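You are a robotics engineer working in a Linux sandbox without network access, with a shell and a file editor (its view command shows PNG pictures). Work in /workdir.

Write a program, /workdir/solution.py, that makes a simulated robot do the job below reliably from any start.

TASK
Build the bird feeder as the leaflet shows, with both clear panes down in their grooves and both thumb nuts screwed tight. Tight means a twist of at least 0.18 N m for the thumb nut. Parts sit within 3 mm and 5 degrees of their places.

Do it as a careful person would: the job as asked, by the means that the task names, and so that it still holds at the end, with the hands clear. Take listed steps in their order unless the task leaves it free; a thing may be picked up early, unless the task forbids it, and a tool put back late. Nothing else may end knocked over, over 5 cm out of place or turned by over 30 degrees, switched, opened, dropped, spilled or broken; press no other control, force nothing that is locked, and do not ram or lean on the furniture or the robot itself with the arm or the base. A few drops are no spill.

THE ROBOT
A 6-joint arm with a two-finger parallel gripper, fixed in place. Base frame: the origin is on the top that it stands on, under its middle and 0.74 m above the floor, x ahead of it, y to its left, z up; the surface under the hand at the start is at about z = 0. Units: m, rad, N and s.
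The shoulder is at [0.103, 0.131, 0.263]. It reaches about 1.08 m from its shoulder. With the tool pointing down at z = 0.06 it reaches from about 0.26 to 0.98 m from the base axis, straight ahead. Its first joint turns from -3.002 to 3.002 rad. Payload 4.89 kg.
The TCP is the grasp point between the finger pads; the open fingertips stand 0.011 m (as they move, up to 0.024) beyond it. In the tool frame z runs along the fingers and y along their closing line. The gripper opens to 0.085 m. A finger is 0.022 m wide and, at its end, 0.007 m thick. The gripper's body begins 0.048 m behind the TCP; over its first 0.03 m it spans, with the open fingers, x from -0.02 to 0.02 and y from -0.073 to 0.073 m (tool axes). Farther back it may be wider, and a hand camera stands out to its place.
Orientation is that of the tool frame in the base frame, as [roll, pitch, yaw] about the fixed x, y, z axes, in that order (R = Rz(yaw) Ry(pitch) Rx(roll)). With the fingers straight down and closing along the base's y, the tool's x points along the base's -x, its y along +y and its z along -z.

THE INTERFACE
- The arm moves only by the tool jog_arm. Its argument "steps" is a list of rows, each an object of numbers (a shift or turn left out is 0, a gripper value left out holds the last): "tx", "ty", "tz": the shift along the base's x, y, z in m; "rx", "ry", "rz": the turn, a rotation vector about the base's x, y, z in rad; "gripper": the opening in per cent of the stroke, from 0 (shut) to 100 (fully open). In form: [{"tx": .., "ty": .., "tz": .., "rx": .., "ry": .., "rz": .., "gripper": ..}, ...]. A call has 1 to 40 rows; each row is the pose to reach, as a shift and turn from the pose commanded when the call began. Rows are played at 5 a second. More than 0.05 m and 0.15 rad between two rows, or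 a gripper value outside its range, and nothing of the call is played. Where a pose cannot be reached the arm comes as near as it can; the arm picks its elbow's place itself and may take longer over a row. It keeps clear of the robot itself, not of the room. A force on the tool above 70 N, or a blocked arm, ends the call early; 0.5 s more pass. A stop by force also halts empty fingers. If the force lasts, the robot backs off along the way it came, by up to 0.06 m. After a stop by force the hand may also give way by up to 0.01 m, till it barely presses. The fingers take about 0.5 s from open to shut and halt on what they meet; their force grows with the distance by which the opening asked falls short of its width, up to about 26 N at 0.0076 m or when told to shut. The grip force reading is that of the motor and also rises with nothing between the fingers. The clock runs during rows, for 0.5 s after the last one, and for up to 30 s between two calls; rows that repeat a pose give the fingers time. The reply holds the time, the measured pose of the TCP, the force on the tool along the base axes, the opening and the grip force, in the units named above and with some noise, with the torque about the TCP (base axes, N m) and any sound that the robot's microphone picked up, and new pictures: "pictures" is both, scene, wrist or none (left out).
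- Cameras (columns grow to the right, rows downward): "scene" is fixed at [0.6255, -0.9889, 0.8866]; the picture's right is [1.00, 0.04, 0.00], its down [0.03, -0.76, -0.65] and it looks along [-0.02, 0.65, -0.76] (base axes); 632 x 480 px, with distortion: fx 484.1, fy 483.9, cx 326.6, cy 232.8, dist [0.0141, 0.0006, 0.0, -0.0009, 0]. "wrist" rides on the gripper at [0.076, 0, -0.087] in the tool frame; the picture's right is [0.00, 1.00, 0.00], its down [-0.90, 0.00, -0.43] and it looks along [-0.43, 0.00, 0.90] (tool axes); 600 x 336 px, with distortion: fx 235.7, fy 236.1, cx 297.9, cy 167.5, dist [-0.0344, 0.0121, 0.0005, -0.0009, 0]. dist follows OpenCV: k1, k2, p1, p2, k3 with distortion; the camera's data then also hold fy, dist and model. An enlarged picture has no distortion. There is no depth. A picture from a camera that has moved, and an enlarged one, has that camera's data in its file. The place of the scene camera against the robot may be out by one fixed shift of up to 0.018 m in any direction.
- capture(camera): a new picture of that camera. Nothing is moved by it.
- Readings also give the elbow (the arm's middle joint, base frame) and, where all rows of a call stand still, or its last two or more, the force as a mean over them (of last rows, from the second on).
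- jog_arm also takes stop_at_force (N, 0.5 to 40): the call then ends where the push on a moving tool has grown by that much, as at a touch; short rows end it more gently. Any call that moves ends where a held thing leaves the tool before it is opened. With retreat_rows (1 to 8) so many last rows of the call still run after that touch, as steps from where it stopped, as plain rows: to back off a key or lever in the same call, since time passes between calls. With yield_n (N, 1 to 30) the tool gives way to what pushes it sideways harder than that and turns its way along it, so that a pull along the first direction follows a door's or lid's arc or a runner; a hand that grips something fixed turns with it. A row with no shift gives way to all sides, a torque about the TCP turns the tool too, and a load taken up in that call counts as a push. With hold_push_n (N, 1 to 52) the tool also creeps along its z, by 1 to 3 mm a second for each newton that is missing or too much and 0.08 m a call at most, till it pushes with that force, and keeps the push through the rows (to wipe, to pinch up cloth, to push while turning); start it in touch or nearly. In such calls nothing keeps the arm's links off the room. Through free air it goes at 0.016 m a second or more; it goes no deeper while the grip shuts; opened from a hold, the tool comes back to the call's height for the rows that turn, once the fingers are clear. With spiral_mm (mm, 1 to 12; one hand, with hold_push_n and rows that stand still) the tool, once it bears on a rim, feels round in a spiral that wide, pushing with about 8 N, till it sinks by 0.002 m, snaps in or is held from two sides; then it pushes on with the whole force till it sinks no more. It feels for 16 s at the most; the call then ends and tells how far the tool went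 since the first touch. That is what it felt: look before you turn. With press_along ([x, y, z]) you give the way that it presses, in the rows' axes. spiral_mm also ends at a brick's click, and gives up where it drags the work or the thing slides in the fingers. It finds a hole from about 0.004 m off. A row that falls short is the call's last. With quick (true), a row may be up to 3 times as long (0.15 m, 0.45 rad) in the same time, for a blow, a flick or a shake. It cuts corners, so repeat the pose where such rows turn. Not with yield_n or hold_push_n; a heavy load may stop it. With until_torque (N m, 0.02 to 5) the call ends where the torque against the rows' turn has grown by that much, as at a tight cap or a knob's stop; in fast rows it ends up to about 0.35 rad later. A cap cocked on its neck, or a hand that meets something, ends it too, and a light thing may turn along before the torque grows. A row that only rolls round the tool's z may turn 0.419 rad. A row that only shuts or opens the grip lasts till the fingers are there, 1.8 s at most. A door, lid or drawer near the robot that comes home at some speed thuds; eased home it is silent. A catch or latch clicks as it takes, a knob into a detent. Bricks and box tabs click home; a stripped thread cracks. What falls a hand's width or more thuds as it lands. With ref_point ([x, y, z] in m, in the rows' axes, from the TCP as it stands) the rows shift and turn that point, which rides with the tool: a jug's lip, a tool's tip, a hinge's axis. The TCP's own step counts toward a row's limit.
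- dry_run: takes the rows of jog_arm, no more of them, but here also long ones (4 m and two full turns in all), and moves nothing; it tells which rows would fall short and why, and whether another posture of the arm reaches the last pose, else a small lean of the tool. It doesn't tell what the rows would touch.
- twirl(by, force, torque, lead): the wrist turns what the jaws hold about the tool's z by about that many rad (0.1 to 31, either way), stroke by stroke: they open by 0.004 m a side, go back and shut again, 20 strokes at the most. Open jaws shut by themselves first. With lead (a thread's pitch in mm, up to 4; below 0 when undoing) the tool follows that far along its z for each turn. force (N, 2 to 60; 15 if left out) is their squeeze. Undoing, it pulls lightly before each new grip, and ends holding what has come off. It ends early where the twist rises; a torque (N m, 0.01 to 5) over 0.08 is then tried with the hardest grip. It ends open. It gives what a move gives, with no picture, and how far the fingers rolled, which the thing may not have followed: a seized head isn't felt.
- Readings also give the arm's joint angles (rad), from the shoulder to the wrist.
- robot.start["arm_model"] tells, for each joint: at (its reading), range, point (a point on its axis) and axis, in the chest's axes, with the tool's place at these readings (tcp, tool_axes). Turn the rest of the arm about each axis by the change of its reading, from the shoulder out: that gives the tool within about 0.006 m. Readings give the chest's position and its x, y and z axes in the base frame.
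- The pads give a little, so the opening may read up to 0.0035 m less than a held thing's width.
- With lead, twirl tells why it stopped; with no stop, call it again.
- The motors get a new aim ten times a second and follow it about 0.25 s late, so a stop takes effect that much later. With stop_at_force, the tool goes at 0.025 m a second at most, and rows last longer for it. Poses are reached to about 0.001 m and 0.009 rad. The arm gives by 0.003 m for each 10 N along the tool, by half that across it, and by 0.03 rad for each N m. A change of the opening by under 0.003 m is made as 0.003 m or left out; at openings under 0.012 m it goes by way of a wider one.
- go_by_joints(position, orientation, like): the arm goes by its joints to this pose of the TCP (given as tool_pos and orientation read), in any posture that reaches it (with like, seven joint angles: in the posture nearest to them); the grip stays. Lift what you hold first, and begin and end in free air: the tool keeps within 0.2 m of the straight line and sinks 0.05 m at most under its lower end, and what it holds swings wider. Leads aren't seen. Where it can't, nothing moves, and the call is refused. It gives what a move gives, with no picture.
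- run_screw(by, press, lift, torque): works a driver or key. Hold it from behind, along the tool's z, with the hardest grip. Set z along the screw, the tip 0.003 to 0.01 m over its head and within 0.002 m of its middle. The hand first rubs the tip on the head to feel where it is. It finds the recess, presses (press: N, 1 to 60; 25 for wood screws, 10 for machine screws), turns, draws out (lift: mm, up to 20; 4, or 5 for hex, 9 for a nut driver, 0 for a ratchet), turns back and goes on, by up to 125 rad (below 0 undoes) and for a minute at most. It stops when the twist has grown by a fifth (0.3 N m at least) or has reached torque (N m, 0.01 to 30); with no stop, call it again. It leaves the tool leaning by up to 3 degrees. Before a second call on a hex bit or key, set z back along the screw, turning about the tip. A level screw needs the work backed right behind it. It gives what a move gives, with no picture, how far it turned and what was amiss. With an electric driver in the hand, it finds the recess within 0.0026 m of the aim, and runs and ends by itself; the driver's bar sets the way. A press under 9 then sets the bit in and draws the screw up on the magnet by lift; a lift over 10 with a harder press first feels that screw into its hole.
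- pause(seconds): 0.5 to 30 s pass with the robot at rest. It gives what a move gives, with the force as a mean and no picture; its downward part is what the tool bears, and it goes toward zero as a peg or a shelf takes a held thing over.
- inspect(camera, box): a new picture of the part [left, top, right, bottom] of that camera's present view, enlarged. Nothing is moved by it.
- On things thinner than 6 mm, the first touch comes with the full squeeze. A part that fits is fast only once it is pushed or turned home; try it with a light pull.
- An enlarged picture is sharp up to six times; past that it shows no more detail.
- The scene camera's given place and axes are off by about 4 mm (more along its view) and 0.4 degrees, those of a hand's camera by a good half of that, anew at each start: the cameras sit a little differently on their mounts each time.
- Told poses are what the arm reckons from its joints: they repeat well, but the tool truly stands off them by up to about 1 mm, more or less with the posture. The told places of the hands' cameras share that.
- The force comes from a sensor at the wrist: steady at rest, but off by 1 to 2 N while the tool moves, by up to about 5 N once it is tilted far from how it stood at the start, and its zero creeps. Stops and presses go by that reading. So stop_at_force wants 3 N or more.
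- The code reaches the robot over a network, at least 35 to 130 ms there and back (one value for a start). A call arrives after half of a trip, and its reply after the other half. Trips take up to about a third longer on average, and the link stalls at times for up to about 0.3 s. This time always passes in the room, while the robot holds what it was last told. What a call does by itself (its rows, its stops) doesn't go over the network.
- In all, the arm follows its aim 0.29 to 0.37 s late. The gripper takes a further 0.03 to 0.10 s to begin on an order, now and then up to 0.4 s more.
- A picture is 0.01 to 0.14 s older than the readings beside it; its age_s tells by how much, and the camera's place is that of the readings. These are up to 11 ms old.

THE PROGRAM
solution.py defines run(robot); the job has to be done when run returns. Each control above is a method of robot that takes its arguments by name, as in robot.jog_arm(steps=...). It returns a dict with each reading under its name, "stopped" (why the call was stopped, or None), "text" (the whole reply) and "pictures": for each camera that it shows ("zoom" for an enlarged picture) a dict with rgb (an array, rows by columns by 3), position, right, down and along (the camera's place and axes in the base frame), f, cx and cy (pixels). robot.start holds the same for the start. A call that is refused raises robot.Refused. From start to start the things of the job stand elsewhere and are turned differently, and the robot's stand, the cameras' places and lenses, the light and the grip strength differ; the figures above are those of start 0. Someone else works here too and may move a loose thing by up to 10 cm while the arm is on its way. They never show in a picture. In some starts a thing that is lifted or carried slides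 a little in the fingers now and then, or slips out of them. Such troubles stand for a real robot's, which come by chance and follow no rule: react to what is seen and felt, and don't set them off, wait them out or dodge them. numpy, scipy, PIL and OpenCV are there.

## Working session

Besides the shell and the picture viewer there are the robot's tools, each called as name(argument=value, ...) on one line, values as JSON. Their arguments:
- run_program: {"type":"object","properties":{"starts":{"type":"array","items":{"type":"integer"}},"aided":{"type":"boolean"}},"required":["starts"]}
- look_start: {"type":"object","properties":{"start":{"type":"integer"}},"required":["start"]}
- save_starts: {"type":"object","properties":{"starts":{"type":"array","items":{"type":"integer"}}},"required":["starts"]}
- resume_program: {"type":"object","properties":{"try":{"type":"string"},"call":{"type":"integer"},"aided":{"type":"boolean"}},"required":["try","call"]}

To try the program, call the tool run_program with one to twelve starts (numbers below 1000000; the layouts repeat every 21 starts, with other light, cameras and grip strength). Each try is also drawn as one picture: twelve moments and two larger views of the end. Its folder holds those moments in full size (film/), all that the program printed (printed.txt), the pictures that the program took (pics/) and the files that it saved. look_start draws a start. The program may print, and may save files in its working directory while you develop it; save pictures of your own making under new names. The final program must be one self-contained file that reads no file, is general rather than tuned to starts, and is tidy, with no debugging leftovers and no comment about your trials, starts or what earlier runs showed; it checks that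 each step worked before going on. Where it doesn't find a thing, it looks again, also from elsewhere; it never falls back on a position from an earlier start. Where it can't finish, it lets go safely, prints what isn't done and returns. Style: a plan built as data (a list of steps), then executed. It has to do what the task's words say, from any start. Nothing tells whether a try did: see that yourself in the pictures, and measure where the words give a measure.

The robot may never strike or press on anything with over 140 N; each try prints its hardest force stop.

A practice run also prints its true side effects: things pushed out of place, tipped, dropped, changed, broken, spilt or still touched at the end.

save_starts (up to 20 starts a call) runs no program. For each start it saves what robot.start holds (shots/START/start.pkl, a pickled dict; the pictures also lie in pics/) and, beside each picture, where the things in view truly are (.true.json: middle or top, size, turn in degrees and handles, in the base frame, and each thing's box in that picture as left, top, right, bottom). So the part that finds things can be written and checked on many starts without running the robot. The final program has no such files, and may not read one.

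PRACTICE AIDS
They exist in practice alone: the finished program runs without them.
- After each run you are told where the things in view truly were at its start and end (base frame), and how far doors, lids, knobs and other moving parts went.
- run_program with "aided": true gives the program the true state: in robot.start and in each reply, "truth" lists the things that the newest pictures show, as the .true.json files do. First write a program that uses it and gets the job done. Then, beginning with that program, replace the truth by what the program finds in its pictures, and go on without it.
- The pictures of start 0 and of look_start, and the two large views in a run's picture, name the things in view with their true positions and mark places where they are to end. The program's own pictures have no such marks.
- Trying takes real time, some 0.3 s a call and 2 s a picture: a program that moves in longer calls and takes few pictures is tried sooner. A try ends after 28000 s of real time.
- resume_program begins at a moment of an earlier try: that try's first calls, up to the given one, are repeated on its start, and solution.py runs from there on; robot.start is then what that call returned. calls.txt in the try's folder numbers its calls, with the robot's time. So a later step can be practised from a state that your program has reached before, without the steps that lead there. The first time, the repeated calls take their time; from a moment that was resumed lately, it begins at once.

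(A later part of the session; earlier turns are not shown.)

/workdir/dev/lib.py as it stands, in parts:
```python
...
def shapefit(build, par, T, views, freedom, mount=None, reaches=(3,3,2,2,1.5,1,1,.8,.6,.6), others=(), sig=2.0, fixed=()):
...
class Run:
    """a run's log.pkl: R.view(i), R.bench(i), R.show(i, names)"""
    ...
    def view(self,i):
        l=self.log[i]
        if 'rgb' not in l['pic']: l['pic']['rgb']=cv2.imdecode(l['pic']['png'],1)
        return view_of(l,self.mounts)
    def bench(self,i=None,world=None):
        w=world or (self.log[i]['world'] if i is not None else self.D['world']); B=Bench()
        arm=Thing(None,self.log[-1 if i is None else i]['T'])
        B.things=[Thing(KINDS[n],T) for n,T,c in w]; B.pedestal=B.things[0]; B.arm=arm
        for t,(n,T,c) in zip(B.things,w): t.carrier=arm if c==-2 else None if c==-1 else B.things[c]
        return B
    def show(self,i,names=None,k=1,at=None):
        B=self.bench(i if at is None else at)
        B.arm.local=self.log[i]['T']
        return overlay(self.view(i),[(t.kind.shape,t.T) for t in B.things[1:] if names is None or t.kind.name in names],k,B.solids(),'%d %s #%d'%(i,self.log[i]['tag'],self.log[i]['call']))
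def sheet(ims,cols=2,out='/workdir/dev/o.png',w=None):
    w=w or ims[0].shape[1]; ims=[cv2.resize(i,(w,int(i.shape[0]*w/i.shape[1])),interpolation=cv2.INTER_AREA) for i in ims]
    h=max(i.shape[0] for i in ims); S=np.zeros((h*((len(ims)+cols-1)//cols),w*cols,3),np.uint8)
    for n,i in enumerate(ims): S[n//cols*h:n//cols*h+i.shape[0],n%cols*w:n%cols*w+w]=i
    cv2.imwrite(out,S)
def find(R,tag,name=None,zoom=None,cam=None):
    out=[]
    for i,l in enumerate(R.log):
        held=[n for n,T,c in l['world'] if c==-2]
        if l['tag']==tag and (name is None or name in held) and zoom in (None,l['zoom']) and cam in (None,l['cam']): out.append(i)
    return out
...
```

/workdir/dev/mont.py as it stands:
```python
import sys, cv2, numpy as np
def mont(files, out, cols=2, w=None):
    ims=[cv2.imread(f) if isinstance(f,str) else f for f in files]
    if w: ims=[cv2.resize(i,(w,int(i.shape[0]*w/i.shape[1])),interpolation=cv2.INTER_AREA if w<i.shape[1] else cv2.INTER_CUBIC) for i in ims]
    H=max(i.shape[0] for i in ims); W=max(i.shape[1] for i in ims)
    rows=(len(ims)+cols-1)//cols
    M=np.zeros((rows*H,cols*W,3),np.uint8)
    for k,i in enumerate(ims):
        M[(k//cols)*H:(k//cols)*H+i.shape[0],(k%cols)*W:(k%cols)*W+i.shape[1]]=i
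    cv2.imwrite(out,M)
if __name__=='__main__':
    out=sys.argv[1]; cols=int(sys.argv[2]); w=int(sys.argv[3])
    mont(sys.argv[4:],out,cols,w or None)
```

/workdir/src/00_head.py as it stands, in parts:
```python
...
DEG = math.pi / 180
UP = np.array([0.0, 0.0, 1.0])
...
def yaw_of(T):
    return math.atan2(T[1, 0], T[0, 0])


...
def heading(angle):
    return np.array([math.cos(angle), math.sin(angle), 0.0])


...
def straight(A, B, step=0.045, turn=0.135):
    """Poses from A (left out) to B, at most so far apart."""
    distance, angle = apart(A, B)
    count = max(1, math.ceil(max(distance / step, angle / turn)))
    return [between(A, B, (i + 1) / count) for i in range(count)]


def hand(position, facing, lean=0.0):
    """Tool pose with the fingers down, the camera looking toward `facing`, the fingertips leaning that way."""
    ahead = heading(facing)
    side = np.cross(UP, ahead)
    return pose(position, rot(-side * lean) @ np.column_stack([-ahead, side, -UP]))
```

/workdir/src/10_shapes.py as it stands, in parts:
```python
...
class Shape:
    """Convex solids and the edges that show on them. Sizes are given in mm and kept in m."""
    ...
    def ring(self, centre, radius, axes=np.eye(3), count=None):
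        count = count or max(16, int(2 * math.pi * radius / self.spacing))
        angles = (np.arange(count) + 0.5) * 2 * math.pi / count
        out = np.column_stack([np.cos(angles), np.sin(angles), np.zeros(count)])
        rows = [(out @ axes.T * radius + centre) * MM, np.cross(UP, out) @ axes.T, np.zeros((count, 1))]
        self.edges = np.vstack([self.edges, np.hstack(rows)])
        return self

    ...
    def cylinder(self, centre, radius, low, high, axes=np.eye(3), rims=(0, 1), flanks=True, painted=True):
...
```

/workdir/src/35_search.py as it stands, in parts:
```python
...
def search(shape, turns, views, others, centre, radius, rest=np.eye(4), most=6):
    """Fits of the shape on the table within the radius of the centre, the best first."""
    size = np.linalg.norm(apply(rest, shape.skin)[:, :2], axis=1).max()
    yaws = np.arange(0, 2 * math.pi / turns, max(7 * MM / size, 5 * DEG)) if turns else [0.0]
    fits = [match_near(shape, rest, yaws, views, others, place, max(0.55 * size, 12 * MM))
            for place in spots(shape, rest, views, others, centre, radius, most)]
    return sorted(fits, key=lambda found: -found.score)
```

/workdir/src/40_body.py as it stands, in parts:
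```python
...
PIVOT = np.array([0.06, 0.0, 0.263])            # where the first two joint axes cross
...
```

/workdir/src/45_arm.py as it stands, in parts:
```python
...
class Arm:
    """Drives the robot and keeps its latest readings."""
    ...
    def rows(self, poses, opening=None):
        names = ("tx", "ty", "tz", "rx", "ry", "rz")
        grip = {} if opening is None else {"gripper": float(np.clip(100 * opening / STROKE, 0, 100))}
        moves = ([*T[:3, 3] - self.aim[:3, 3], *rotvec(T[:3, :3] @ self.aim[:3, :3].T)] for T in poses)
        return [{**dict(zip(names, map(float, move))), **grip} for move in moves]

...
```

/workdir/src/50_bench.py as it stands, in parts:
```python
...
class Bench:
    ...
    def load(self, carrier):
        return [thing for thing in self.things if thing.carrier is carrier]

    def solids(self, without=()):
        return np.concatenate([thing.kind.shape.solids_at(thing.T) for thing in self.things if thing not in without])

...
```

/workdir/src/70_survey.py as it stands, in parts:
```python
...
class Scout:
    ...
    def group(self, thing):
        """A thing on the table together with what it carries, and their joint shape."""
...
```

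resume_program(try="014_start4", call=320, aided=true)

```text
start 4: the program ran to its end; ended at 564 s after 3 calls; force stops 0; side effects: bt washer1 on the floor; picture: runs/015_start4/film.png
truly, at the start (base frame, m): feeder floor middle [0.526, -0.285, 0.085], turned -49.0 degrees; gable middle [0.355, -0.056, 0.061], turned -141.0 degrees; hopper pane middle [0.286, -0.112, 0.044], turned -51.0 degrees; perch middle [0.376, -0.441, 0.02], turned -56.0 degrees; suet peg middle [0.481, -0.543, 0.045], turned -36.0 degrees; suet roll middle [0.719, -0.659, 0.023], turned -116.0 degrees; water dish middle [0.238, -0.32, 0.017], turned 139.0 degrees; sealing washer middle [0.657, -0.475, 0.005], turned -14.0 degrees; gable middle [0.399, -0.019, 0.061], turned -141.0 degrees; hopper pane middle [0.317, -0.087, 0.044], turned -51.0 degrees; perch middle [0.412, -0.417, 0.02], turned -56.0 degrees; suet peg middle [0.509, -0.504, 0.045], turned -36.0 degrees; suet roll middle [0.629, -0.691, 0.023], turned -43.0 degrees; water dish middle [0.189, -0.152, 0.017], turned -32.0 degrees; sealing washer middle [0.639, -0.561, 0.005], turned 46.0 degrees; seed wedge middle [0.3, -0.287, 0.013], turned -46.0 degrees
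truly, at the end (base frame, m): feeder floor middle [0.521, -0.285, 0.085], turned -49.0 degrees; gable middle [0.566, -0.338, 0.073], turned 131.0 degrees; perch middle [0.456, -0.341, 0.036], turned -49.0 degrees; suet peg middle [0.403, -0.217, 0.046], turned -15.0 degrees; suet roll middle [0.403, -0.215, 0.041], turned -121.0 degrees; water dish middle [0.569, -0.412, 0.023], turned 163.0 degrees; sealing washer middle [0.566, -0.337, 0.153], turned 24.0 degrees; gable middle [0.475, -0.231, 0.073], turned -50.0 degrees; perch middle [0.586, -0.229, 0.036], turned -49.0 degrees; suet peg middle [0.638, -0.353, 0.046], turned -22.0 degrees; suet roll middle [0.638, -0.352, 0.041], turned -33.0 degrees; water dish middle [0.47, -0.158, 0.023], turned 8.0 degrees; seed wedge middle [0.317, -0.286, 0.013], turned -31.0 degrees; feeder roof middle [0.52, -0.284, 0.119], turned -50.0 degrees; thumb nut middle [0.584, -0.627, 0.008], turned -63.0 degrees; thumb nut middle [0.566, -0.338, 0.168], turned -40.0 degrees
start [('feeder f', [521.0, -285.0, 85.0], {'tilt': 0}), ('sealing ', [566.0, -337.0, 153.0], {'tilt': 0}), ('sealing ', [296.0, -377.0, 37.0], {'tilt': 116}), ('feeder r', [520.0, -284.0, 119.0], {'tilt': 0}), ('thumb nu', [584.0, -627.0, 8.0], {'tilt': 0}), ('thumb nu', [566.0, -338.0, 172.0], {'tilt': 0})]
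573, 2.674]
elbow: [0.1819, -0.118, 0.653]
chest position: [0.0002, -0.0001, 0.2628]
chest axes: [[1.0, 0.0, 0.0], [0.0, 1.0, 0.0], [0.0, 0.0, 1.0]]
heard: thud, thud
fingers rolled: 20.944
strokes: 7 [-0.81, 0.41, 0.0, 1.761, 2.173, 1.573, 2.674]
after [('feeder f', [521.0, -285.0, 85.0], {'tilt': 0}), ('sealing ', [566.0, -337.0, 153.0], {'tilt': 0}), ('feeder r', [520.0, -284.0, 119.0], {'tilt': 0}), ('thumb nu', [584.0, -627.0, 8.0], {'tilt': 0}), ('thumb nu', [566.0, -338.0, 168.0], {'tilt': 0})]
```

```bash
cd /workdir; cat > solution.py <<'E'
import numpy as np, cv2
def run(robot):
    def tell(tag):
        r=robot.capture(camera='scene')
        print(tag,[(t['name'][:8],np.round(np.array(t.get('centre'))*1000,1).tolist(), t['tilt']) for t in r['truth'] if any(k in t['name'] for k in ('washer','nut'))])
    tell('start')
    robot.pause(seconds=2.0); tell('pause')
    for i in range(7):
        r=robot.jog_arm(steps=[dict(tz=-0.0015)],stop_at_force=8)
        print(np.round(r['tool_pos'],4), r['contact_force'], r['stopped'])
        tell('down')
        if r['stopped']: break
    robot.pause(seconds=2.0); tell('pause')
E
```

```text
(no output)
```

resume_program(try="014_start4", call=319, aided=true)

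```text
start 4: the program ran to its end; ended at 506 s after 19 calls; force stops 0; side effects: bt nut1 is still touched; picture: runs/016_start4/film.png
truly, at the start (base frame, m): feeder floor middle [0.526, -0.285, 0.085], turned -49.0 degrees; gable middle [0.355, -0.056, 0.061], turned -141.0 degrees; hopper pane middle [0.286, -0.112, 0.044], turned -51.0 degrees; perch middle [0.376, -0.441, 0.02], turned -56.0 degrees; suet peg middle [0.481, -0.543, 0.045], turned -36.0 degrees; suet roll middle [0.719, -0.659, 0.023], turned -116.0 degrees; water dish middle [0.238, -0.32, 0.017], turned 139.0 degrees; sealing washer middle [0.657, -0.475, 0.005], turned -14.0 degrees; gable middle [0.399, -0.019, 0.061], turned -141.0 degrees; hopper pane middle [0.317, -0.087, 0.044], turned -51.0 degrees; perch middle [0.412, -0.417, 0.02], turned -56.0 degrees; suet peg middle [0.509, -0.504, 0.045], turned -36.0 degrees; suet roll middle [0.629, -0.691, 0.023], turned -43.0 degrees; water dish middle [0.189, -0.152, 0.017], turned -32.0 degrees; sealing washer middle [0.639, -0.561, 0.005], turned 46.0 degrees; seed wedge middle [0.3, -0.287, 0.013], turned -46.0 degrees
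truly, at the end (base frame, m): feeder floor middle [0.522, -0.284, 0.085], turned -50.0 degrees; gable middle [0.567, -0.337, 0.073], turned 130.0 degrees; perch middle [0.457, -0.339, 0.036], turned -50.0 degrees; suet peg middle [0.405, -0.215, 0.046], turned -20.0 degrees; suet roll middle [0.404, -0.214, 0.041], turned -121.0 degrees; water dish middle [0.569, -0.411, 0.023], turned 163.0 degrees; sealing washer middle [0.567, -0.338, 0.153], turned -17.0 degrees; gable middle [0.477, -0.23, 0.073], turned -50.0 degrees; suet peg middle [0.638, -0.353, 0.046], turned -20.0 degrees; suet roll middle [0.638, -0.352, 0.041], turned -33.0 degrees; water dish middle [0.474, -0.157, 0.023], turned 8.0 degrees; sealing washer middle [0.476, -0.23, 0.153], turned 56.0 degrees; seed wedge middle [0.317, -0.286, 0.013], turned -31.0 degrees; feeder roof middle [0.522, -0.283, 0.119], turned -50.0 degrees; thumb nut middle [0.584, -0.627, 0.008], turned -63.0 degrees; thumb nut middle [0.567, -0.337, 0.172], turned 80.0 degrees
start [('sealing ', [567.0, -338.0, 153.0], 0), ('sealing ', [476.0, -230.0, 153.0], 0), ('thumb nu', [584.0, -627.0, 8.0], 0), ('thumb nu', [567.0, -337.0, 179.0], 0)]
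pause [('sealing ', [567.0, -338.0, 153.0], 0), ('sealing ', [476.0, -230.0, 153.0], 0), ('thumb nu', [584.0, -627.0, 8.0], 0), ('thumb nu', [567.0, -337.0, 179.0], 0)]
[ 0.5668 -0.337   0.2006] [-0.8, -0.3, 0.1] None
down [('sealing ', [567.0, -338.0, 153.0], 0), ('sealing ', [476.0, -230.0, 153.0], 0), ('thumb nu', [584.0, -627.0, 8.0], 0), ('thumb nu', [567.0, -338.0, 178.0], 0)]
[ 0.5668 -0.3368  0.1993] [-0.2, 0.2, 0.9] None
down [('sealing ', [567.0, -338.0, 153.0], 0), ('sealing ', [476.0, -230.0, 153.0], 0), ('thumb nu', [584.0, -627.0, 8.0], 0), ('thumb nu', [567.0, -338.0, 177.0], 0)]
[ 0.5668 -0.3366  0.198 ] [-0.6, 0.3, 0.5] None
down [('sealing ', [567.0, -338.0, 153.0], 0), ('sealing ', [476.0, -230.0, 153.0], 0), ('thumb nu', [584.0, -627.0, 8.0], 0), ('thumb nu', [567.0, -338.0, 176.0], 0)]
[ 0.5668 -0.3369  0.1955] [0.0, 0.4, 1.1] None
down [('sealing ', [567.0, -338.0, 153.0], 0), ('sealing ', [476.0, -230.0, 153.0], 0), ('thumb nu', [584.0, -627.0, 8.0], 0), ('thumb nu', [567.0, -337.0, 172.0], 0)]
[ 0.5666 -0.3366  0.1949] [-0.3, 0.8, 0.9] None
down [('sealing ', [567.0, -338.0, 153.0], 0), ('sealing ', [476.0, -230.0, 153.0], 0), ('thumb nu', [584.0, -627.0, 8.0], 0), ('thumb nu', [567.0, -337.0, 172.0], 0)]
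[ 0.5666 -0.3366  0.1948] [-1.2, 1.7, 5.8] None
down [('sealing ', [567.0, -338.0, 153.0], 0), ('sealing ', [476.0, -230.0, 153.0], 0), ('thumb nu', [584.0, -627.0, 8.0], 0), ('thumb nu', [567.0, -337.0, 172.0], 0)]
[ 0.5666 -0.3366  0.1948] [-1.7, 2.1, 7.9] None
down [('sealing ', [567.0, -338.0, 153.0], 0), ('sealing ', [476.0, -230.0, 153.0], 0), ('thumb nu', [584.0, -627.0, 8.0], 0), ('thumb nu', [567.0, -337.0, 172.0], 0)]
pause [('sealing ', [567.0, -338.0, 153.0], 0), ('sealing ', [476.0, -230.0, 153.0], 0), ('thumb nu', [584.0, -627.0, 8.0], 0), ('thumb nu', [567.0, -337.0, 172.0], 0)]
```

```bash
cd /workdir
cat > dev/t1.py <<'E'
exec(open('/workdir/dev/lib.py').read())
R=Run('014_start3')
s=find(R,'sight',zoom=True); m=find(R,'measure',zoom=True,cam='wrist')
print(s,m)
ims=[]
for k in (1,3,5,7):
    ims+= [R.show(s[k],['-']),R.show(m[k],['-'])]
sheet(ims,2,w=640)
print(R.log[s[1]]['truth'][:3])
E
python3 dev/t1.py
```

```text
[12, 20, 28, 36, 44, 52, 60, 68, 76, 84, 92, 100, 108, 116, 124, 132, 140, 148] [14, 22, 30, 38, 46, 54, 62, 70, 78, 86, 94, 102, 110, 118, 126, 134, 142, 150]
[{'name': 'feeder floor', 'centre': [0.565, -0.273, 0.085], 'size': [0.32, 0.2, 0.169], 'yaw': -40.0, 'tilt': 0, 'foot_top_z': [0.0, 0.169]}, {'name': 'gable', 'centre': [0.385, -0.077, 0.061], 'size': [0.018, 0.1, 0.11], 'yaw': -143.0, 'tilt': 0, 'foot_top_z': [0.006, 0.116]}, {'name': 'hopper pane', 'centre': [0.314, -0.13, 0.044], 'size': [0.13, 0.003, 0.076], 'yaw': -53.0, 'tilt': 2, 'foot_top_z': [0.006, 0.082]}]
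```

View /workdir/dev/o.png

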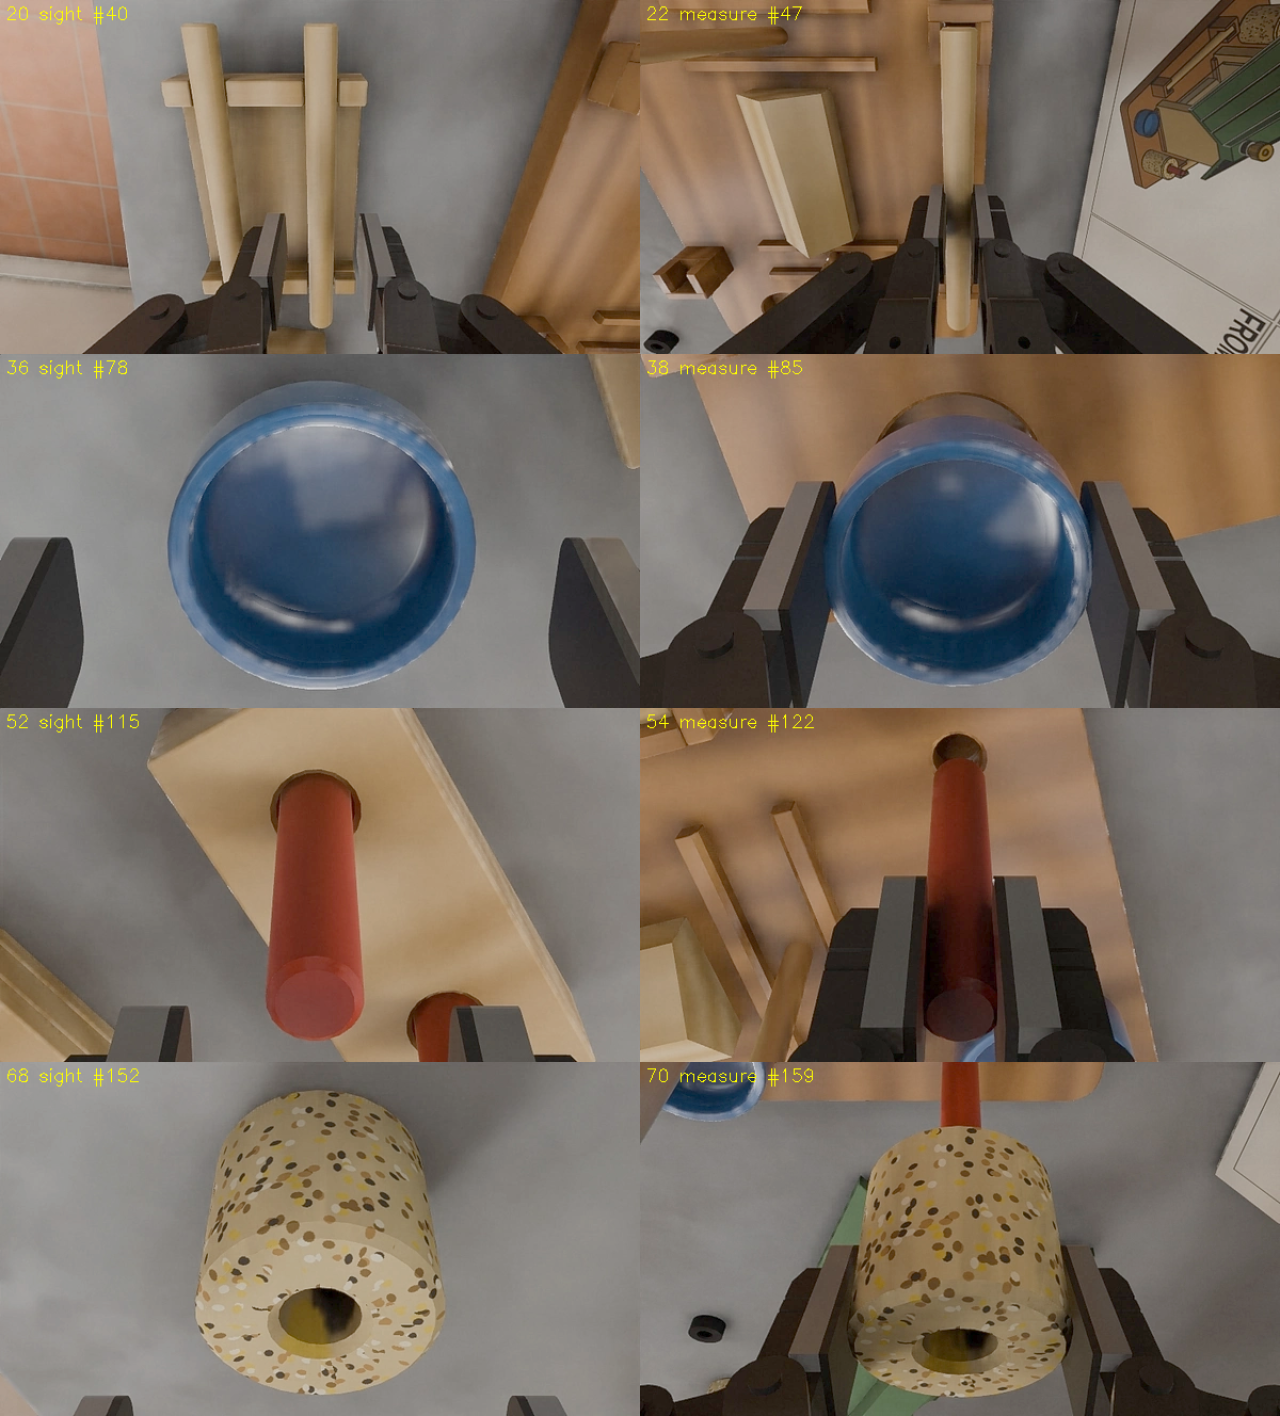

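```bash
cd /workdir; cat > dev/t1.py <<'E'
exec(open('/workdir/dev/lib.py').read())
def peg(r,h,c,d): 
    return Shape('red',1).cylinder((0,0),r,d,h-d).ring((0,0,h),r-c,count=24).ring((0,0,0),r-c,count=24)
def roll(r,h,c,d,b,hole,hole2,e):
    return Shape('wood',1.5).cylinder((0,0),r,b,h-d).ring((0,0,h),r-c,count=80).ring((0,0,h),hole,count=30).ring((0,0,h-e),hole2,count=30)
def dish(r,h,d,ri,low,rf):
    return Shape('blue',1.5).cylinder((0,0),r,low,h-d).ring((0,0,h-0.3),ri,count=80).cylinder((0,0),rf,0,low,rims=(0,))
def perch(r,l,c):
    return Shape('wood').cylinder((0,6),r,-l+c,l-c,ALONG_X).ring((l,0,6),r-c,ALONG_X,count=16).ring((-l,0,6),r-c,ALONG_X,count=16)
def washer(r,b,d,hole):
    return Shape('black',1).cylinder((0,0),r,b,9-d).ring((0,0,9),hole,count=24)
J=[(PEG,peg,dict(r=6,h=80,c=1.2,d=1.2),('h','r'),(5,6)),(ROLL,roll,dict(r=23,h=45,c=2,d=2,b=1,hole=9,hole2=7,e=2),('h',),(7,8)),(DISH,dish,dict(r=25,h=34,d=.6,ri=21.7,low=16,rf=20.6),('h','rf'),(3,4)),(WASHER,washer,dict(r=11,b=.4,d=.4,hole=4.5),(),(14,15))]
for run in ('014_start3','014_start11','014_start4','014_start7'):
  R=Run(run)
  for kind,f,par,fixed,steps in J:
    for i in find(R,'sight',zoom=True):
        B=R.bench(i+1); v=R.view(i) if True else 0
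        held=[t for t in B.things if t.carrier is B.arm]
        if not held or held[0].kind is not kind: continue
        part=R.bench(i).things[B.things.index(held[0])]
        print(kind.name[:6],end=' ')
        shapefit(f,par,part.T,[v],np.array([3*MM,3*MM,.01*MM,*( [1.5*DEG]*2 if kind is PEG else [1e-6]*2),1e-6]),fixed=fixed,reaches=(3,2,1.5,1,1,.8,.6,.6,.5,.5),others=R.bench(i).solids([t for t in R.bench(i).things]) if 0 else (),sig=.5)
        break
E
python3 dev/t1.py | sort
```

```text
suet p {'r': 6.0, 'h': 80.0, 'c': 0.12, 'd': 0.2} pos [ 485.05 -556.71    5.  ] yaw 34.65 tilt 0.68 match 0.851 rms 0.129
suet p {'r': 6.0, 'h': 80.0, 'c': 0.15, 'd': 0.3} pos [ 509.69 -504.34    5.01] yaw 53.93 tilt 1.17 match 0.858 rms 0.134
suet p {'r': 6.0, 'h': 80.0, 'c': 1.01, 'd': 1.68} pos [ 552.43 -478.46    4.99] yaw 34.28 tilt 0.76 match 0.904 rms 0.096
suet p {'r': 6.0, 'h': 80.0, 'c': 1.04, 'd': 1.72} pos [ 517.46 -514.94    4.99] yaw 42.34 tilt 0.07 match 0.869 rms 0.088
suet r {'r': 23.07, 'h': 45.0, 'c': 2.0, 'd': 2.14, 'b': 1.6, 'hole': 9.72, 'hole2': 7.65, 'e': 2.0} pos [ 648.2  -586.69   -0.  ] yaw 0.00 tilt 0.00 match 0.976 rms 0.106
suet r {'r': 23.13, 'h': 45.0, 'c': 1.87, 'd': 2.48, 'b': 1.48, 'hole': 8.48, 'hole2': 7.57, 'e': 2.21} pos [ 540.3 -664.6   -0. ] yaw -0.00 tilt 0.00 match 0.907 rms 0.124
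suet r {'r': 23.15, 'h': 45.0, 'c': 2.03, 'd': 2.56, 'b': 1.32, 'hole': 9.81, 'hole2': 7.58, 'e': 2.31} pos [ 629.64 -691.12    0.  ] yaw 0.00 tilt 0.00 match 0.932 rms 0.122
suet r {'r': 23.16, 'h': 45.0, 'c': 2.04, 'd': 1.97, 'b': 1.74, 'hole': 9.69, 'hole2': 7.66, 'e': 2.01} pos [ 719.25 -705.04   -0.  ] yaw 0.00 tilt 0.00 match 0.970 rms 0.129
washer {'r': 10.93, 'b': 0.73, 'd': -0.59, 'hole': 4.28} pos [ 592.29 -535.94   -0.  ] yaw 0.00 tilt 0.00 match 0.975 rms 0.067
washer {'r': 10.93, 'b': 0.82, 'd': -0.63, 'hole': 4.38} pos [ 657.13 -474.21   -0.  ] yaw -0.00 tilt 0.00 match 0.984 rms 0.050
washer {'r': 10.96, 'b': 0.65, 'd': -0.54, 'hole': 4.56} pos [ 573.04 -665.75   -0.  ] yaw -0.00 tilt 0.00 match 1.000 rms 0.045
washer {'r': 10.96, 'b': 0.71, 'd': -0.59, 'hole': 4.52} pos [ 669.37 -468.14   -0.  ] yaw -0.00 tilt 0.00 match 0.992 rms 0.059
water  {'r': 24.65, 'h': 34.0, 'd': 0.12, 'ri': 21.58, 'low': 16.23, 'rf': 20.6} pos [ 252.61 -172.19    0.  ] yaw -0.00 tilt 0.00 match 0.958 rms 0.130
water  {'r': 24.79, 'h': 34.0, 'd': 0.56, 'ri': 21.59, 'low': 16.84, 'rf': 20.6} pos [ 238.91 -319.66   -0.  ] yaw -0.00 tilt 0.00 match 0.896 rms 0.159
water  {'r': 24.88, 'h': 34.0, 'd': 0.16, 'ri': 21.73, 'low': 18.04, 'rf': 20.6} pos [ 252.36 -200.94   -0.  ] yaw 0.00 tilt 0.00 match 0.924 rms 0.143
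water  {'r': 24.9, 'h': 34.0, 'd': 0.34, 'ri': 21.46, 'low': 17.72, 'rf': 20.6} pos [ 267.86 -199.51    0.  ] yaw 0.00 tilt 0.00 match 0.946 rms 0.128
```

```bash
cd /workdir; grep -n -B6 -A3 "robot's body" runs/014_start5/trace.txt | cut -c1-420 | head -30; grep -l "robot's body" runs/014*/trace.txt; python3 - <<'E'
exec(open('/workdir/dev/lib.py').read())
for s in range(1,13):
    R=Run(f'014_start{s}'); 
    first={}
    for l in R.log:
        for t in (l['truth'] or []):
            pass
    B0=R.bench(world=R.D['states'][0]['world'])
    print(s,'floor',(B0.all(FLOOR)[0].place*1000).round(),round(yaw_of(B0.all(FLOOR)[0].T)/DEG),'stand',(B0.all(STAND)[0].place*1000).round(),round(yaw_of(B0.all(STAND)[0].T)/DEG),'scene',R.mounts['scene'].told[:3,3])
E
```

```text
14-   #12 pic 6 zoom
15-   #13 jog_arm n=18  d=[126.5 240.5  -0.1] t=27 at [353.5 717.7 299.5] F=[-0.2 -0.6  0.5] tq=[0.09, -0.03, 0.01] gap=85.1 g=0 
16-   #14 pic 7 wrist
17-   #15 jog_arm n=11  d=[-137.  -148.7    0.1] t=30 at [216.5 569.  300. ] F=[-0.3  0.2  1. ] tq=[-0.01, -0.04, 0.0] gap=85.1 g=0 
18-   #16 pic 8 wrist
19-   #17 pic 9 zoom
20:   #18 jog_arm n=13  d=[ -85.  -232.3   -0. ] t=33 at [142.1 369.5 300. ] F=[-0.5  0.7  0.7] tq=[-0.07, -0.07, 0.01] gap=85.1 g=0 out of reach, approached as far as the arm can: row 9 (row 9: the arm would meet the robot's body; short by 0.004 m and 0.0 rad)
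21-   #19 pic 10 wrist
22-   fit[look_round] floor m=0.86 n=10836 moved [-1.  -2.5 -0. ] [-0.01, 0.01, 0.0]
23-   fit[look_round] floor m=0.86 n=10836 moved [-0.  0. -0.] [-0.01, 0.01, -0.0]
--
353- < approach cost 0.3 inhand [  0.    0.  112.5] [0.0, 180.0, 0.0] open 34
354- > pick gable 
355-   #192 jog_arm n=2  d=[-0.4 -0.3  0. ] t=315 at [ 68.2 337.1 156.1] F=[0.  0.2 1. ] tq=[0.02, -0.01, 0.03] gap=34.1 g=0 
356-   #193 jog_arm n=9 stop_a=6 d=[  0.   0. -37.] t=318 at [ 68.5 337.1 118.6] F=[0.  0.1 1.1] tq=[-0.03, 0.0, 0.03] gap=34.1 g=0 
357-   #194 jog_arm n=2  d=[0. 0. 0.] t=319 at [ 68.5 337.1 118.6] F=[-0.1  0.3  1.5] tq=[-0.01, -0.04, 0.02] gap=18.0 g=24 
358-   #195 jog_arm n=5  d=[ 0.   0.  49.8] t=321 at [ 68.1 336.4 168.6] F=[-0.2  0.1 -0.5] tq=[-0.01, -0.03, -0.01] gap=18.0 g=24 
359:   #196 jog_arm n=20  d=[238.  254.7 125. ] t=322 at [ 67.9 336.8 215.2] F=[ 0.   0.1 -0.9] tq=[0.01, -0.02, 0.0] gap=18.0 g=24 out of reach, approached as far as the arm can: row 2 (row 2: the arm would meet the robot's body; short by 0.023 m and 0.0 rad)
360- > insert gable 
361- > measure gable
362-   #197 pic 88 wrist
--
432-   #248 jog_arm n=3  d=[ 0.  0. 60.] t=470 at [ 23.1 371.3 227.4] F=[-0.6 -0.3  0. ] tq=[0.03, -0.08, -0.01] gap=60.5 g=0 
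433-   #249 pic 109 wrist
434-   #250 pic 110 scene
435-   #251 pic 111 zoom
436-STEP 11 pane call 251
437- > approach pane 
438:   #252 jog_arm n=9  d=[  84.4  -65.7 -106. ] t=472 at [ 77.7 333.8 209.7] F=[-0.5 -0.1  0.6] tq=[0.02, -0.11, 0.0] gap=19.1 g=0 out of reach, approached as far as the arm can: row 4 (row 4: the arm would meet the robot's body; short by 0.006 m and 0.0 rad)
439- > sight pane
runs/014_start10/trace.txt
runs/014_start5/trace.txt
1 floor [ 557. -264.    0.] -46 stand [368. -90.   0.] 113 scene [ 0.66 -0.97  0.88]
2 floor [ 537. -296.    0.] -42 stand [ 312. -100.    0.] 166 scene [ 0.58 -1.24  0.62]
3 floor [ 565. -273.    0.] -39 stand [373. -87.   0.] 127 scene [ 0.71 -1.    0.9 ]
4 floor [ 526. -284.    0.] -49 stand [343. -64.   0.] 130 scene [-0.05 -0.4   0.95]
5 floor [267. 533.   0.] 56 stand [ 80. 328.   0.] -129 scene [ 0.36 -0.59  0.77]
6 floor [ 508. -302.    0.] -31 stand [344. -99.   0.] 130 scene [-0.13 -0.05  0.78]
7 floor [ 517. -328.    0.] -43 stand [341. -56.   0.] 143 scene [-0.3  -0.43  0.83]
8 floor [ 528. -312.    0.] -45 stand [ 329. -107.    0.] 111 scene [ 0.51 -1.21  0.67]
9 floor [ 573. -312.    0.] -39 stand [346. -71.   0.] 164 scene [ 0.65 -1.2   0.75]
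10 floor [ 552. -271.    0.] -47 stand [ 342. -110.    0.] 143 scene [-0.28 -0.45  0.8 ]
11 floor [ 577. -260.    0.] -45 stand [393. -63.   0.] 122 scene [ 0.53 -1.17  0.74]
12 floor [620.   0.   0.] -12 stand [361.   6.   0.] 167 scene [-0.06 -0.51  0.82]
```

```bash
cd /workdir; grep -h "robot's body" runs/014_start10/trace.txt | cut -c1-300; cat src/00_head.py src/10_shapes.py src/20_kit.py src/30_views.py src/35_search.py src/40_body.py src/45_arm.py > solution.py; cat >> solution.py <<'E'

import re
def run(robot):
    arm=Arm(robot)
    for az in (-100,-60,0,45,70,90,110):
      for df in (0,100,-100):
        out=[]
        for z in (0.03,0.12,0.2,0.26,0.32,0.4):
            rs=np.arange(0.46,0.17,-0.01)
            P=[hand(PIVOT*[1,1,0]+heading(az*DEG)*r+UP*z,(az+df-15)*DEG) for r in rs]
            pre=straight(arm.aim,P[0],0.2,0.5)
            r=robot.dry_run(steps=arm.rows(pre+P))
            w=r.get('would fall short')
            m=re.search(r'rows? (\d+)',str(w)) if w else None
            out.append('%.2f'%rs[min(max(int(m.group(1))-1-len(pre),0),len(rs)-1)] if m else '-')
            if az==90 and df==0 and z==0.26: print(r['text'][:600])
        print(az,df,out)
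E
```

```text
   #96 jog_arm n=38  d=[ 44.7  29.1 -49.9] t=230 at [ 146.7 -236.6  209.8] F=[-2.   0.5  0.6] tq=[-0.06, -0.25, -0.05] gap=66.5 g=0 out of reach, approached as far as the arm can: row 20 (row 20: the arm would meet the robot's body; short by 0.001 m and 0.087 rad)
   #97 jog_arm n=21  d=[  22.5   15.7 -138.5] t=232 at [ 146.7 -236.7  209.8] F=[-1.8  0.4  0.8] tq=[-0.06, -0.22, -0.05] gap=66.5 g=0 out of reach, approached as far as the arm can: row 1 (row 1: the arm would meet the robot's body; short by 0.003 m and 0.14 rad)
```

run_program(starts=[5], aided=true)

```text
start 5: the program ran to its end; ended at 11 s after 126 calls; force stops 0; side effects: none; picture: runs/017_start5/film.png
truly, at the start (base frame, m): feeder floor middle [0.268, 0.533, 0.085], turned 56.0 degrees; gable middle [0.069, 0.337, 0.061], turned -38.0 degrees; hopper pane middle [0.138, 0.282, 0.044], turned 52.0 degrees; perch middle [0.483, 0.404, 0.02], turned 47.0 degrees; suet peg middle [0.578, 0.504, 0.045], turned 39.0 degrees; suet roll middle [0.704, 0.769, 0.023], turned 143.0 degrees; water dish middle [0.239, 0.21, 0.017], turned -11.0 degrees; sealing washer middle [0.518, 0.614, 0.005], turned 57.0 degrees; gable middle [0.024, 0.372, 0.061], turned -38.0 degrees; hopper pane middle [0.107, 0.306, 0.044], turned 52.0 degrees; perch middle [0.451, 0.434, 0.02], turned 47.0 degrees; suet peg middle [0.548, 0.542, 0.045], turned 39.0 degrees; suet roll middle [0.684, 0.628, 0.023], turned 101.0 degrees; water dish middle [0.332, 0.243, 0.017], turned 176.0 degrees; sealing washer middle [0.74, 0.693, 0.005], turned 122.0 degrees; seed wedge middle [0.301, 0.325, 0.013], turned 45.0 degrees
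truly, at the end (base frame, m): feeder floor middle [0.268, 0.533, 0.085], turned 56.0 degrees; gable middle [0.069, 0.337, 0.061], turned -38.0 degrees; hopper pane middle [0.138, 0.282, 0.044], turned 52.0 degrees; perch middle [0.483, 0.404, 0.02], turned 47.0 degrees; suet peg middle [0.578, 0.504, 0.045], turned 39.0 degrees; suet roll middle [0.704, 0.769, 0.023], turned 143.0 degrees; water dish middle [0.239, 0.21, 0.017], turned -11.0 degrees; sealing washer middle [0.518, 0.614, 0.005], turned 57.0 degrees; gable middle [0.024, 0.372, 0.061], turned -38.0 degrees; hopper pane middle [0.107, 0.306, 0.044], turned 52.0 degrees; perch middle [0.451, 0.434, 0.02], turned 47.0 degrees; suet peg middle [0.548, 0.542, 0.045], turned 39.0 degrees; suet roll middle [0.684, 0.628, 0.023], turned 101.0 degrees; water dish middle [0.332, 0.243, 0.017], turned 176.0 degrees; sealing washer middle [0.74, 0.693, 0.005], turned 122.0 degrees; seed wedge middle [0.301, 0.325, 0.013], turned 45.0 degrees
-100 0 ['0.46', '0.46', '0.46', '0.46', '0.46', '0.46']
-100 100 ['0.46', '0.46', '0.46', '0.46', '0.46', '0.46']
-100 -100 ['0.46', '0.46', '0.46', '0.46', '0.46', '0.46']
-60 0 ['0.46', '0.46', '0.46', '0.46', '0.46', '0.46']
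-60 100 ['0.46', '0.46', '0.46', '0.46', '0.46', '0.46']
-60 -100 ['0.46', '0.46', '0.46', '0.46', '0.46', '0.46']
0 0 ['0.27', '0.25', '0.21', '0.17', '0.46', '0.46']
0 100 ['0.28', '0.25', '0.19', '0.18', '0.46', '0.46']
0 -100 ['0.27', '0.25', '0.20', '0.20', '0.46', '0.46']
45 0 ['0.28', '0.25', '0.21', '0.17', '-', '-']
45 100 ['0.28', '0.25', '0.19', '0.18', '0.17', '-']
45 -100 ['0.27', '0.25', '0.20', '0.20', '0.17', '-']
70 0 ['0.28', '0.25', '0.31', '0.35', '0.37', '0.39']
70 100 ['0.28', '0.25', '0.31', '0.35', '0.37', '0.39']
70 -100 ['0.28', '0.25', '0.31', '0.35', '0.37', '0.39']
would fall short: row 15, 16, 17, 18, 19, 20, 21, 22, 23, 24, 25, 26, 27, 28, 29, 30, 31, 32, 33 (row 15: the arm would meet the robot's body; short by 0.009 m and 0.0 rad; no clear posture reaches the last pose from here)
90 0 ['0.28', '0.25', '0.32', '0.35', '0.37', '0.39']
90 100 ['0.28', '0.25', '0.32', '0.35', '0.37', '0.39']
90 -100 ['0.28', '0.25', '0.32', '0.35', '0.37', '0.39']
110 0 ['0.28', '0.27', '0.35', '0.39', '0.42', '0.44']
110 100 ['0.46', '0.46', '0.46', '0.46', '0.46', '0.46']
110 -100 ['0.28', '0.27', '0.35', '0.39', '0.42', '0.44']
```

View /workdir/runs/014_start5/film/01_66s.png

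```text
The path /workdir/runs/014_start5/film/01_66s.png does not exist. Please provide a valid path.
```

```bash
cd /workdir; ls runs/014_start5/film; python3 - <<'E'
import pickle, json, numpy as np
for s in range(20):
    d=pickle.load(open(f'shots/{s}/start.pkl','rb'))
    t=json.load(open([f for f in __import__('glob').glob(f'shots/{s}/pics/*scene*.true.json')][0]))
    t=t if isinstance(t,list) else t['things']
    f=[x for x in t if x['name']=='feeder floor'][0]; g=[x for x in t if x['name']=='gable']
    print(s,d['tool_pos'],f['centre'],f['yaw'],[x['centre'][:2] for x in g], d['pictures']['scene']['position'])
E
```

```text
00_0s.png
01_81s.png
02_110s.png
03_177s.png
04_231s.png
05_340s.png
06_450s.png
07_507s.png
08_592s.png
09_709s.png
10_760s.png
11_855s.png
0 [0.5657, -0.0238, 0.3319] [0.557, -0.267, 0.085] -54.0 [[0.384, 0.002], [0.408, 0.053]] [ 0.6255 -0.9889  0.8866]
1 [0.4201, -0.3015, 0.2823] [0.556, -0.264, 0.085] -46.0 [[0.381, -0.084], [0.434, -0.063]] [ 0.6598 -0.9655  0.8772]
2 [0.2138, -0.4651, 0.3124] [0.536, -0.296, 0.085] -42.0 [[0.315, -0.086], [0.329, -0.031]] [ 0.5782 -1.2414  0.6201]
3 [0.5704, -0.2748, 0.3326] [0.565, -0.273, 0.085] -40.0 [[0.385, -0.077], [0.431, -0.043]] [ 0.7114 -1.004   0.8962]
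4 [0.5045, 0.0522, 0.2639] [0.526, -0.285, 0.085] -49.0 [[0.355, -0.056], [0.399, -0.019]] [-0.0549 -0.397   0.9462]
5 [-0.055, 0.6022, 0.2534] [0.268, 0.533, 0.085] 56.0 [[0.069, 0.337], [0.024, 0.372]] [ 0.3557 -0.5855  0.7717]
6 [0.5246, -0.0281, 0.2904] [0.508, -0.302, 0.085] -31.0 [[0.355, -0.089], [0.398, -0.052]] [-0.1326 -0.0451  0.7844]
7 [0.4249, -0.4027, 0.3169] [0.519, -0.328, 0.085] -42.0 [[0.351, -0.044], [0.385, 0.001]] [-0.2982 -0.4309  0.8286]
8 [0.4592, -0.1124, 0.2758] [0.527, -0.312, 0.085] -45.0 [[0.343, -0.101], [0.396, -0.081]] [ 0.5071 -1.2131  0.6702]
9 [0.4125, -0.1989, 0.2746] [0.573, -0.311, 0.085] -39.0 [[0.35, -0.056], [0.366, -0.002]] [ 0.65   -1.1994  0.748 ]
10 [0.4689, -0.1172, 0.2844] [0.552, -0.271, 0.085] -47.0 [[0.351, -0.098], [0.385, -0.052]] [-0.2769 -0.4529  0.8   ]
11 [0.1454, -0.588, 0.2569] [0.576, -0.26, 0.085] -45.0 [[0.405, -0.055], [0.453, -0.025]] [ 0.5312 -1.1657  0.7437]
12 [0.5652, 0.1092, 0.2947] [0.62, 0.001, 0.085] -12.0 [[0.364, 0.022], [0.377, 0.077]] [-0.0552 -0.506   0.8231]
13 [0.5556, -0.2371, 0.2408] [0.542, -0.256, 0.085] -39.0 [[0.303, -0.126], [0.341, -0.084]] [ 0.5293 -1.265   0.6932]
14 [0.4845, -0.304, 0.3324] [0.443, -0.357, 0.085] -46.0 [[0.282, -0.15], [0.319, -0.107]] [-0.1362 -0.3783  0.9544]
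15 [0.2376, -0.4537, 0.268] [0.525, -0.285, 0.085] -41.0 [[0.34, -0.099], [0.383, -0.061]] [ 0.5279 -1.2727  1.2138]
16 [0.6273, 0.0958, 0.3298] [0.558, -0.323, 0.085] -46.0 [[0.412, -0.115], [0.463, -0.088]] [ 0.7568 -0.8954  0.9216]
17 [-0.0429, 0.6257, 0.2974] [0.254, 0.544, 0.085] 44.0 [[0.055, 0.329], [0.033, 0.381]] [0.9818 0.6587 0.8165]
18 [0.0509, -0.4725, 0.2889] [0.474, -0.375, 0.085] -45.0 [[0.303, -0.159], [0.343, -0.118]] [ 0.5907 -1.0942  0.9285]
19 [0.4696, -0.3703, 0.2783] [0.551, -0.315, 0.085] -44.0 [[0.332, -0.142], [0.364, -0.095]] [-0.2409 -0.3627  0.7414]
```

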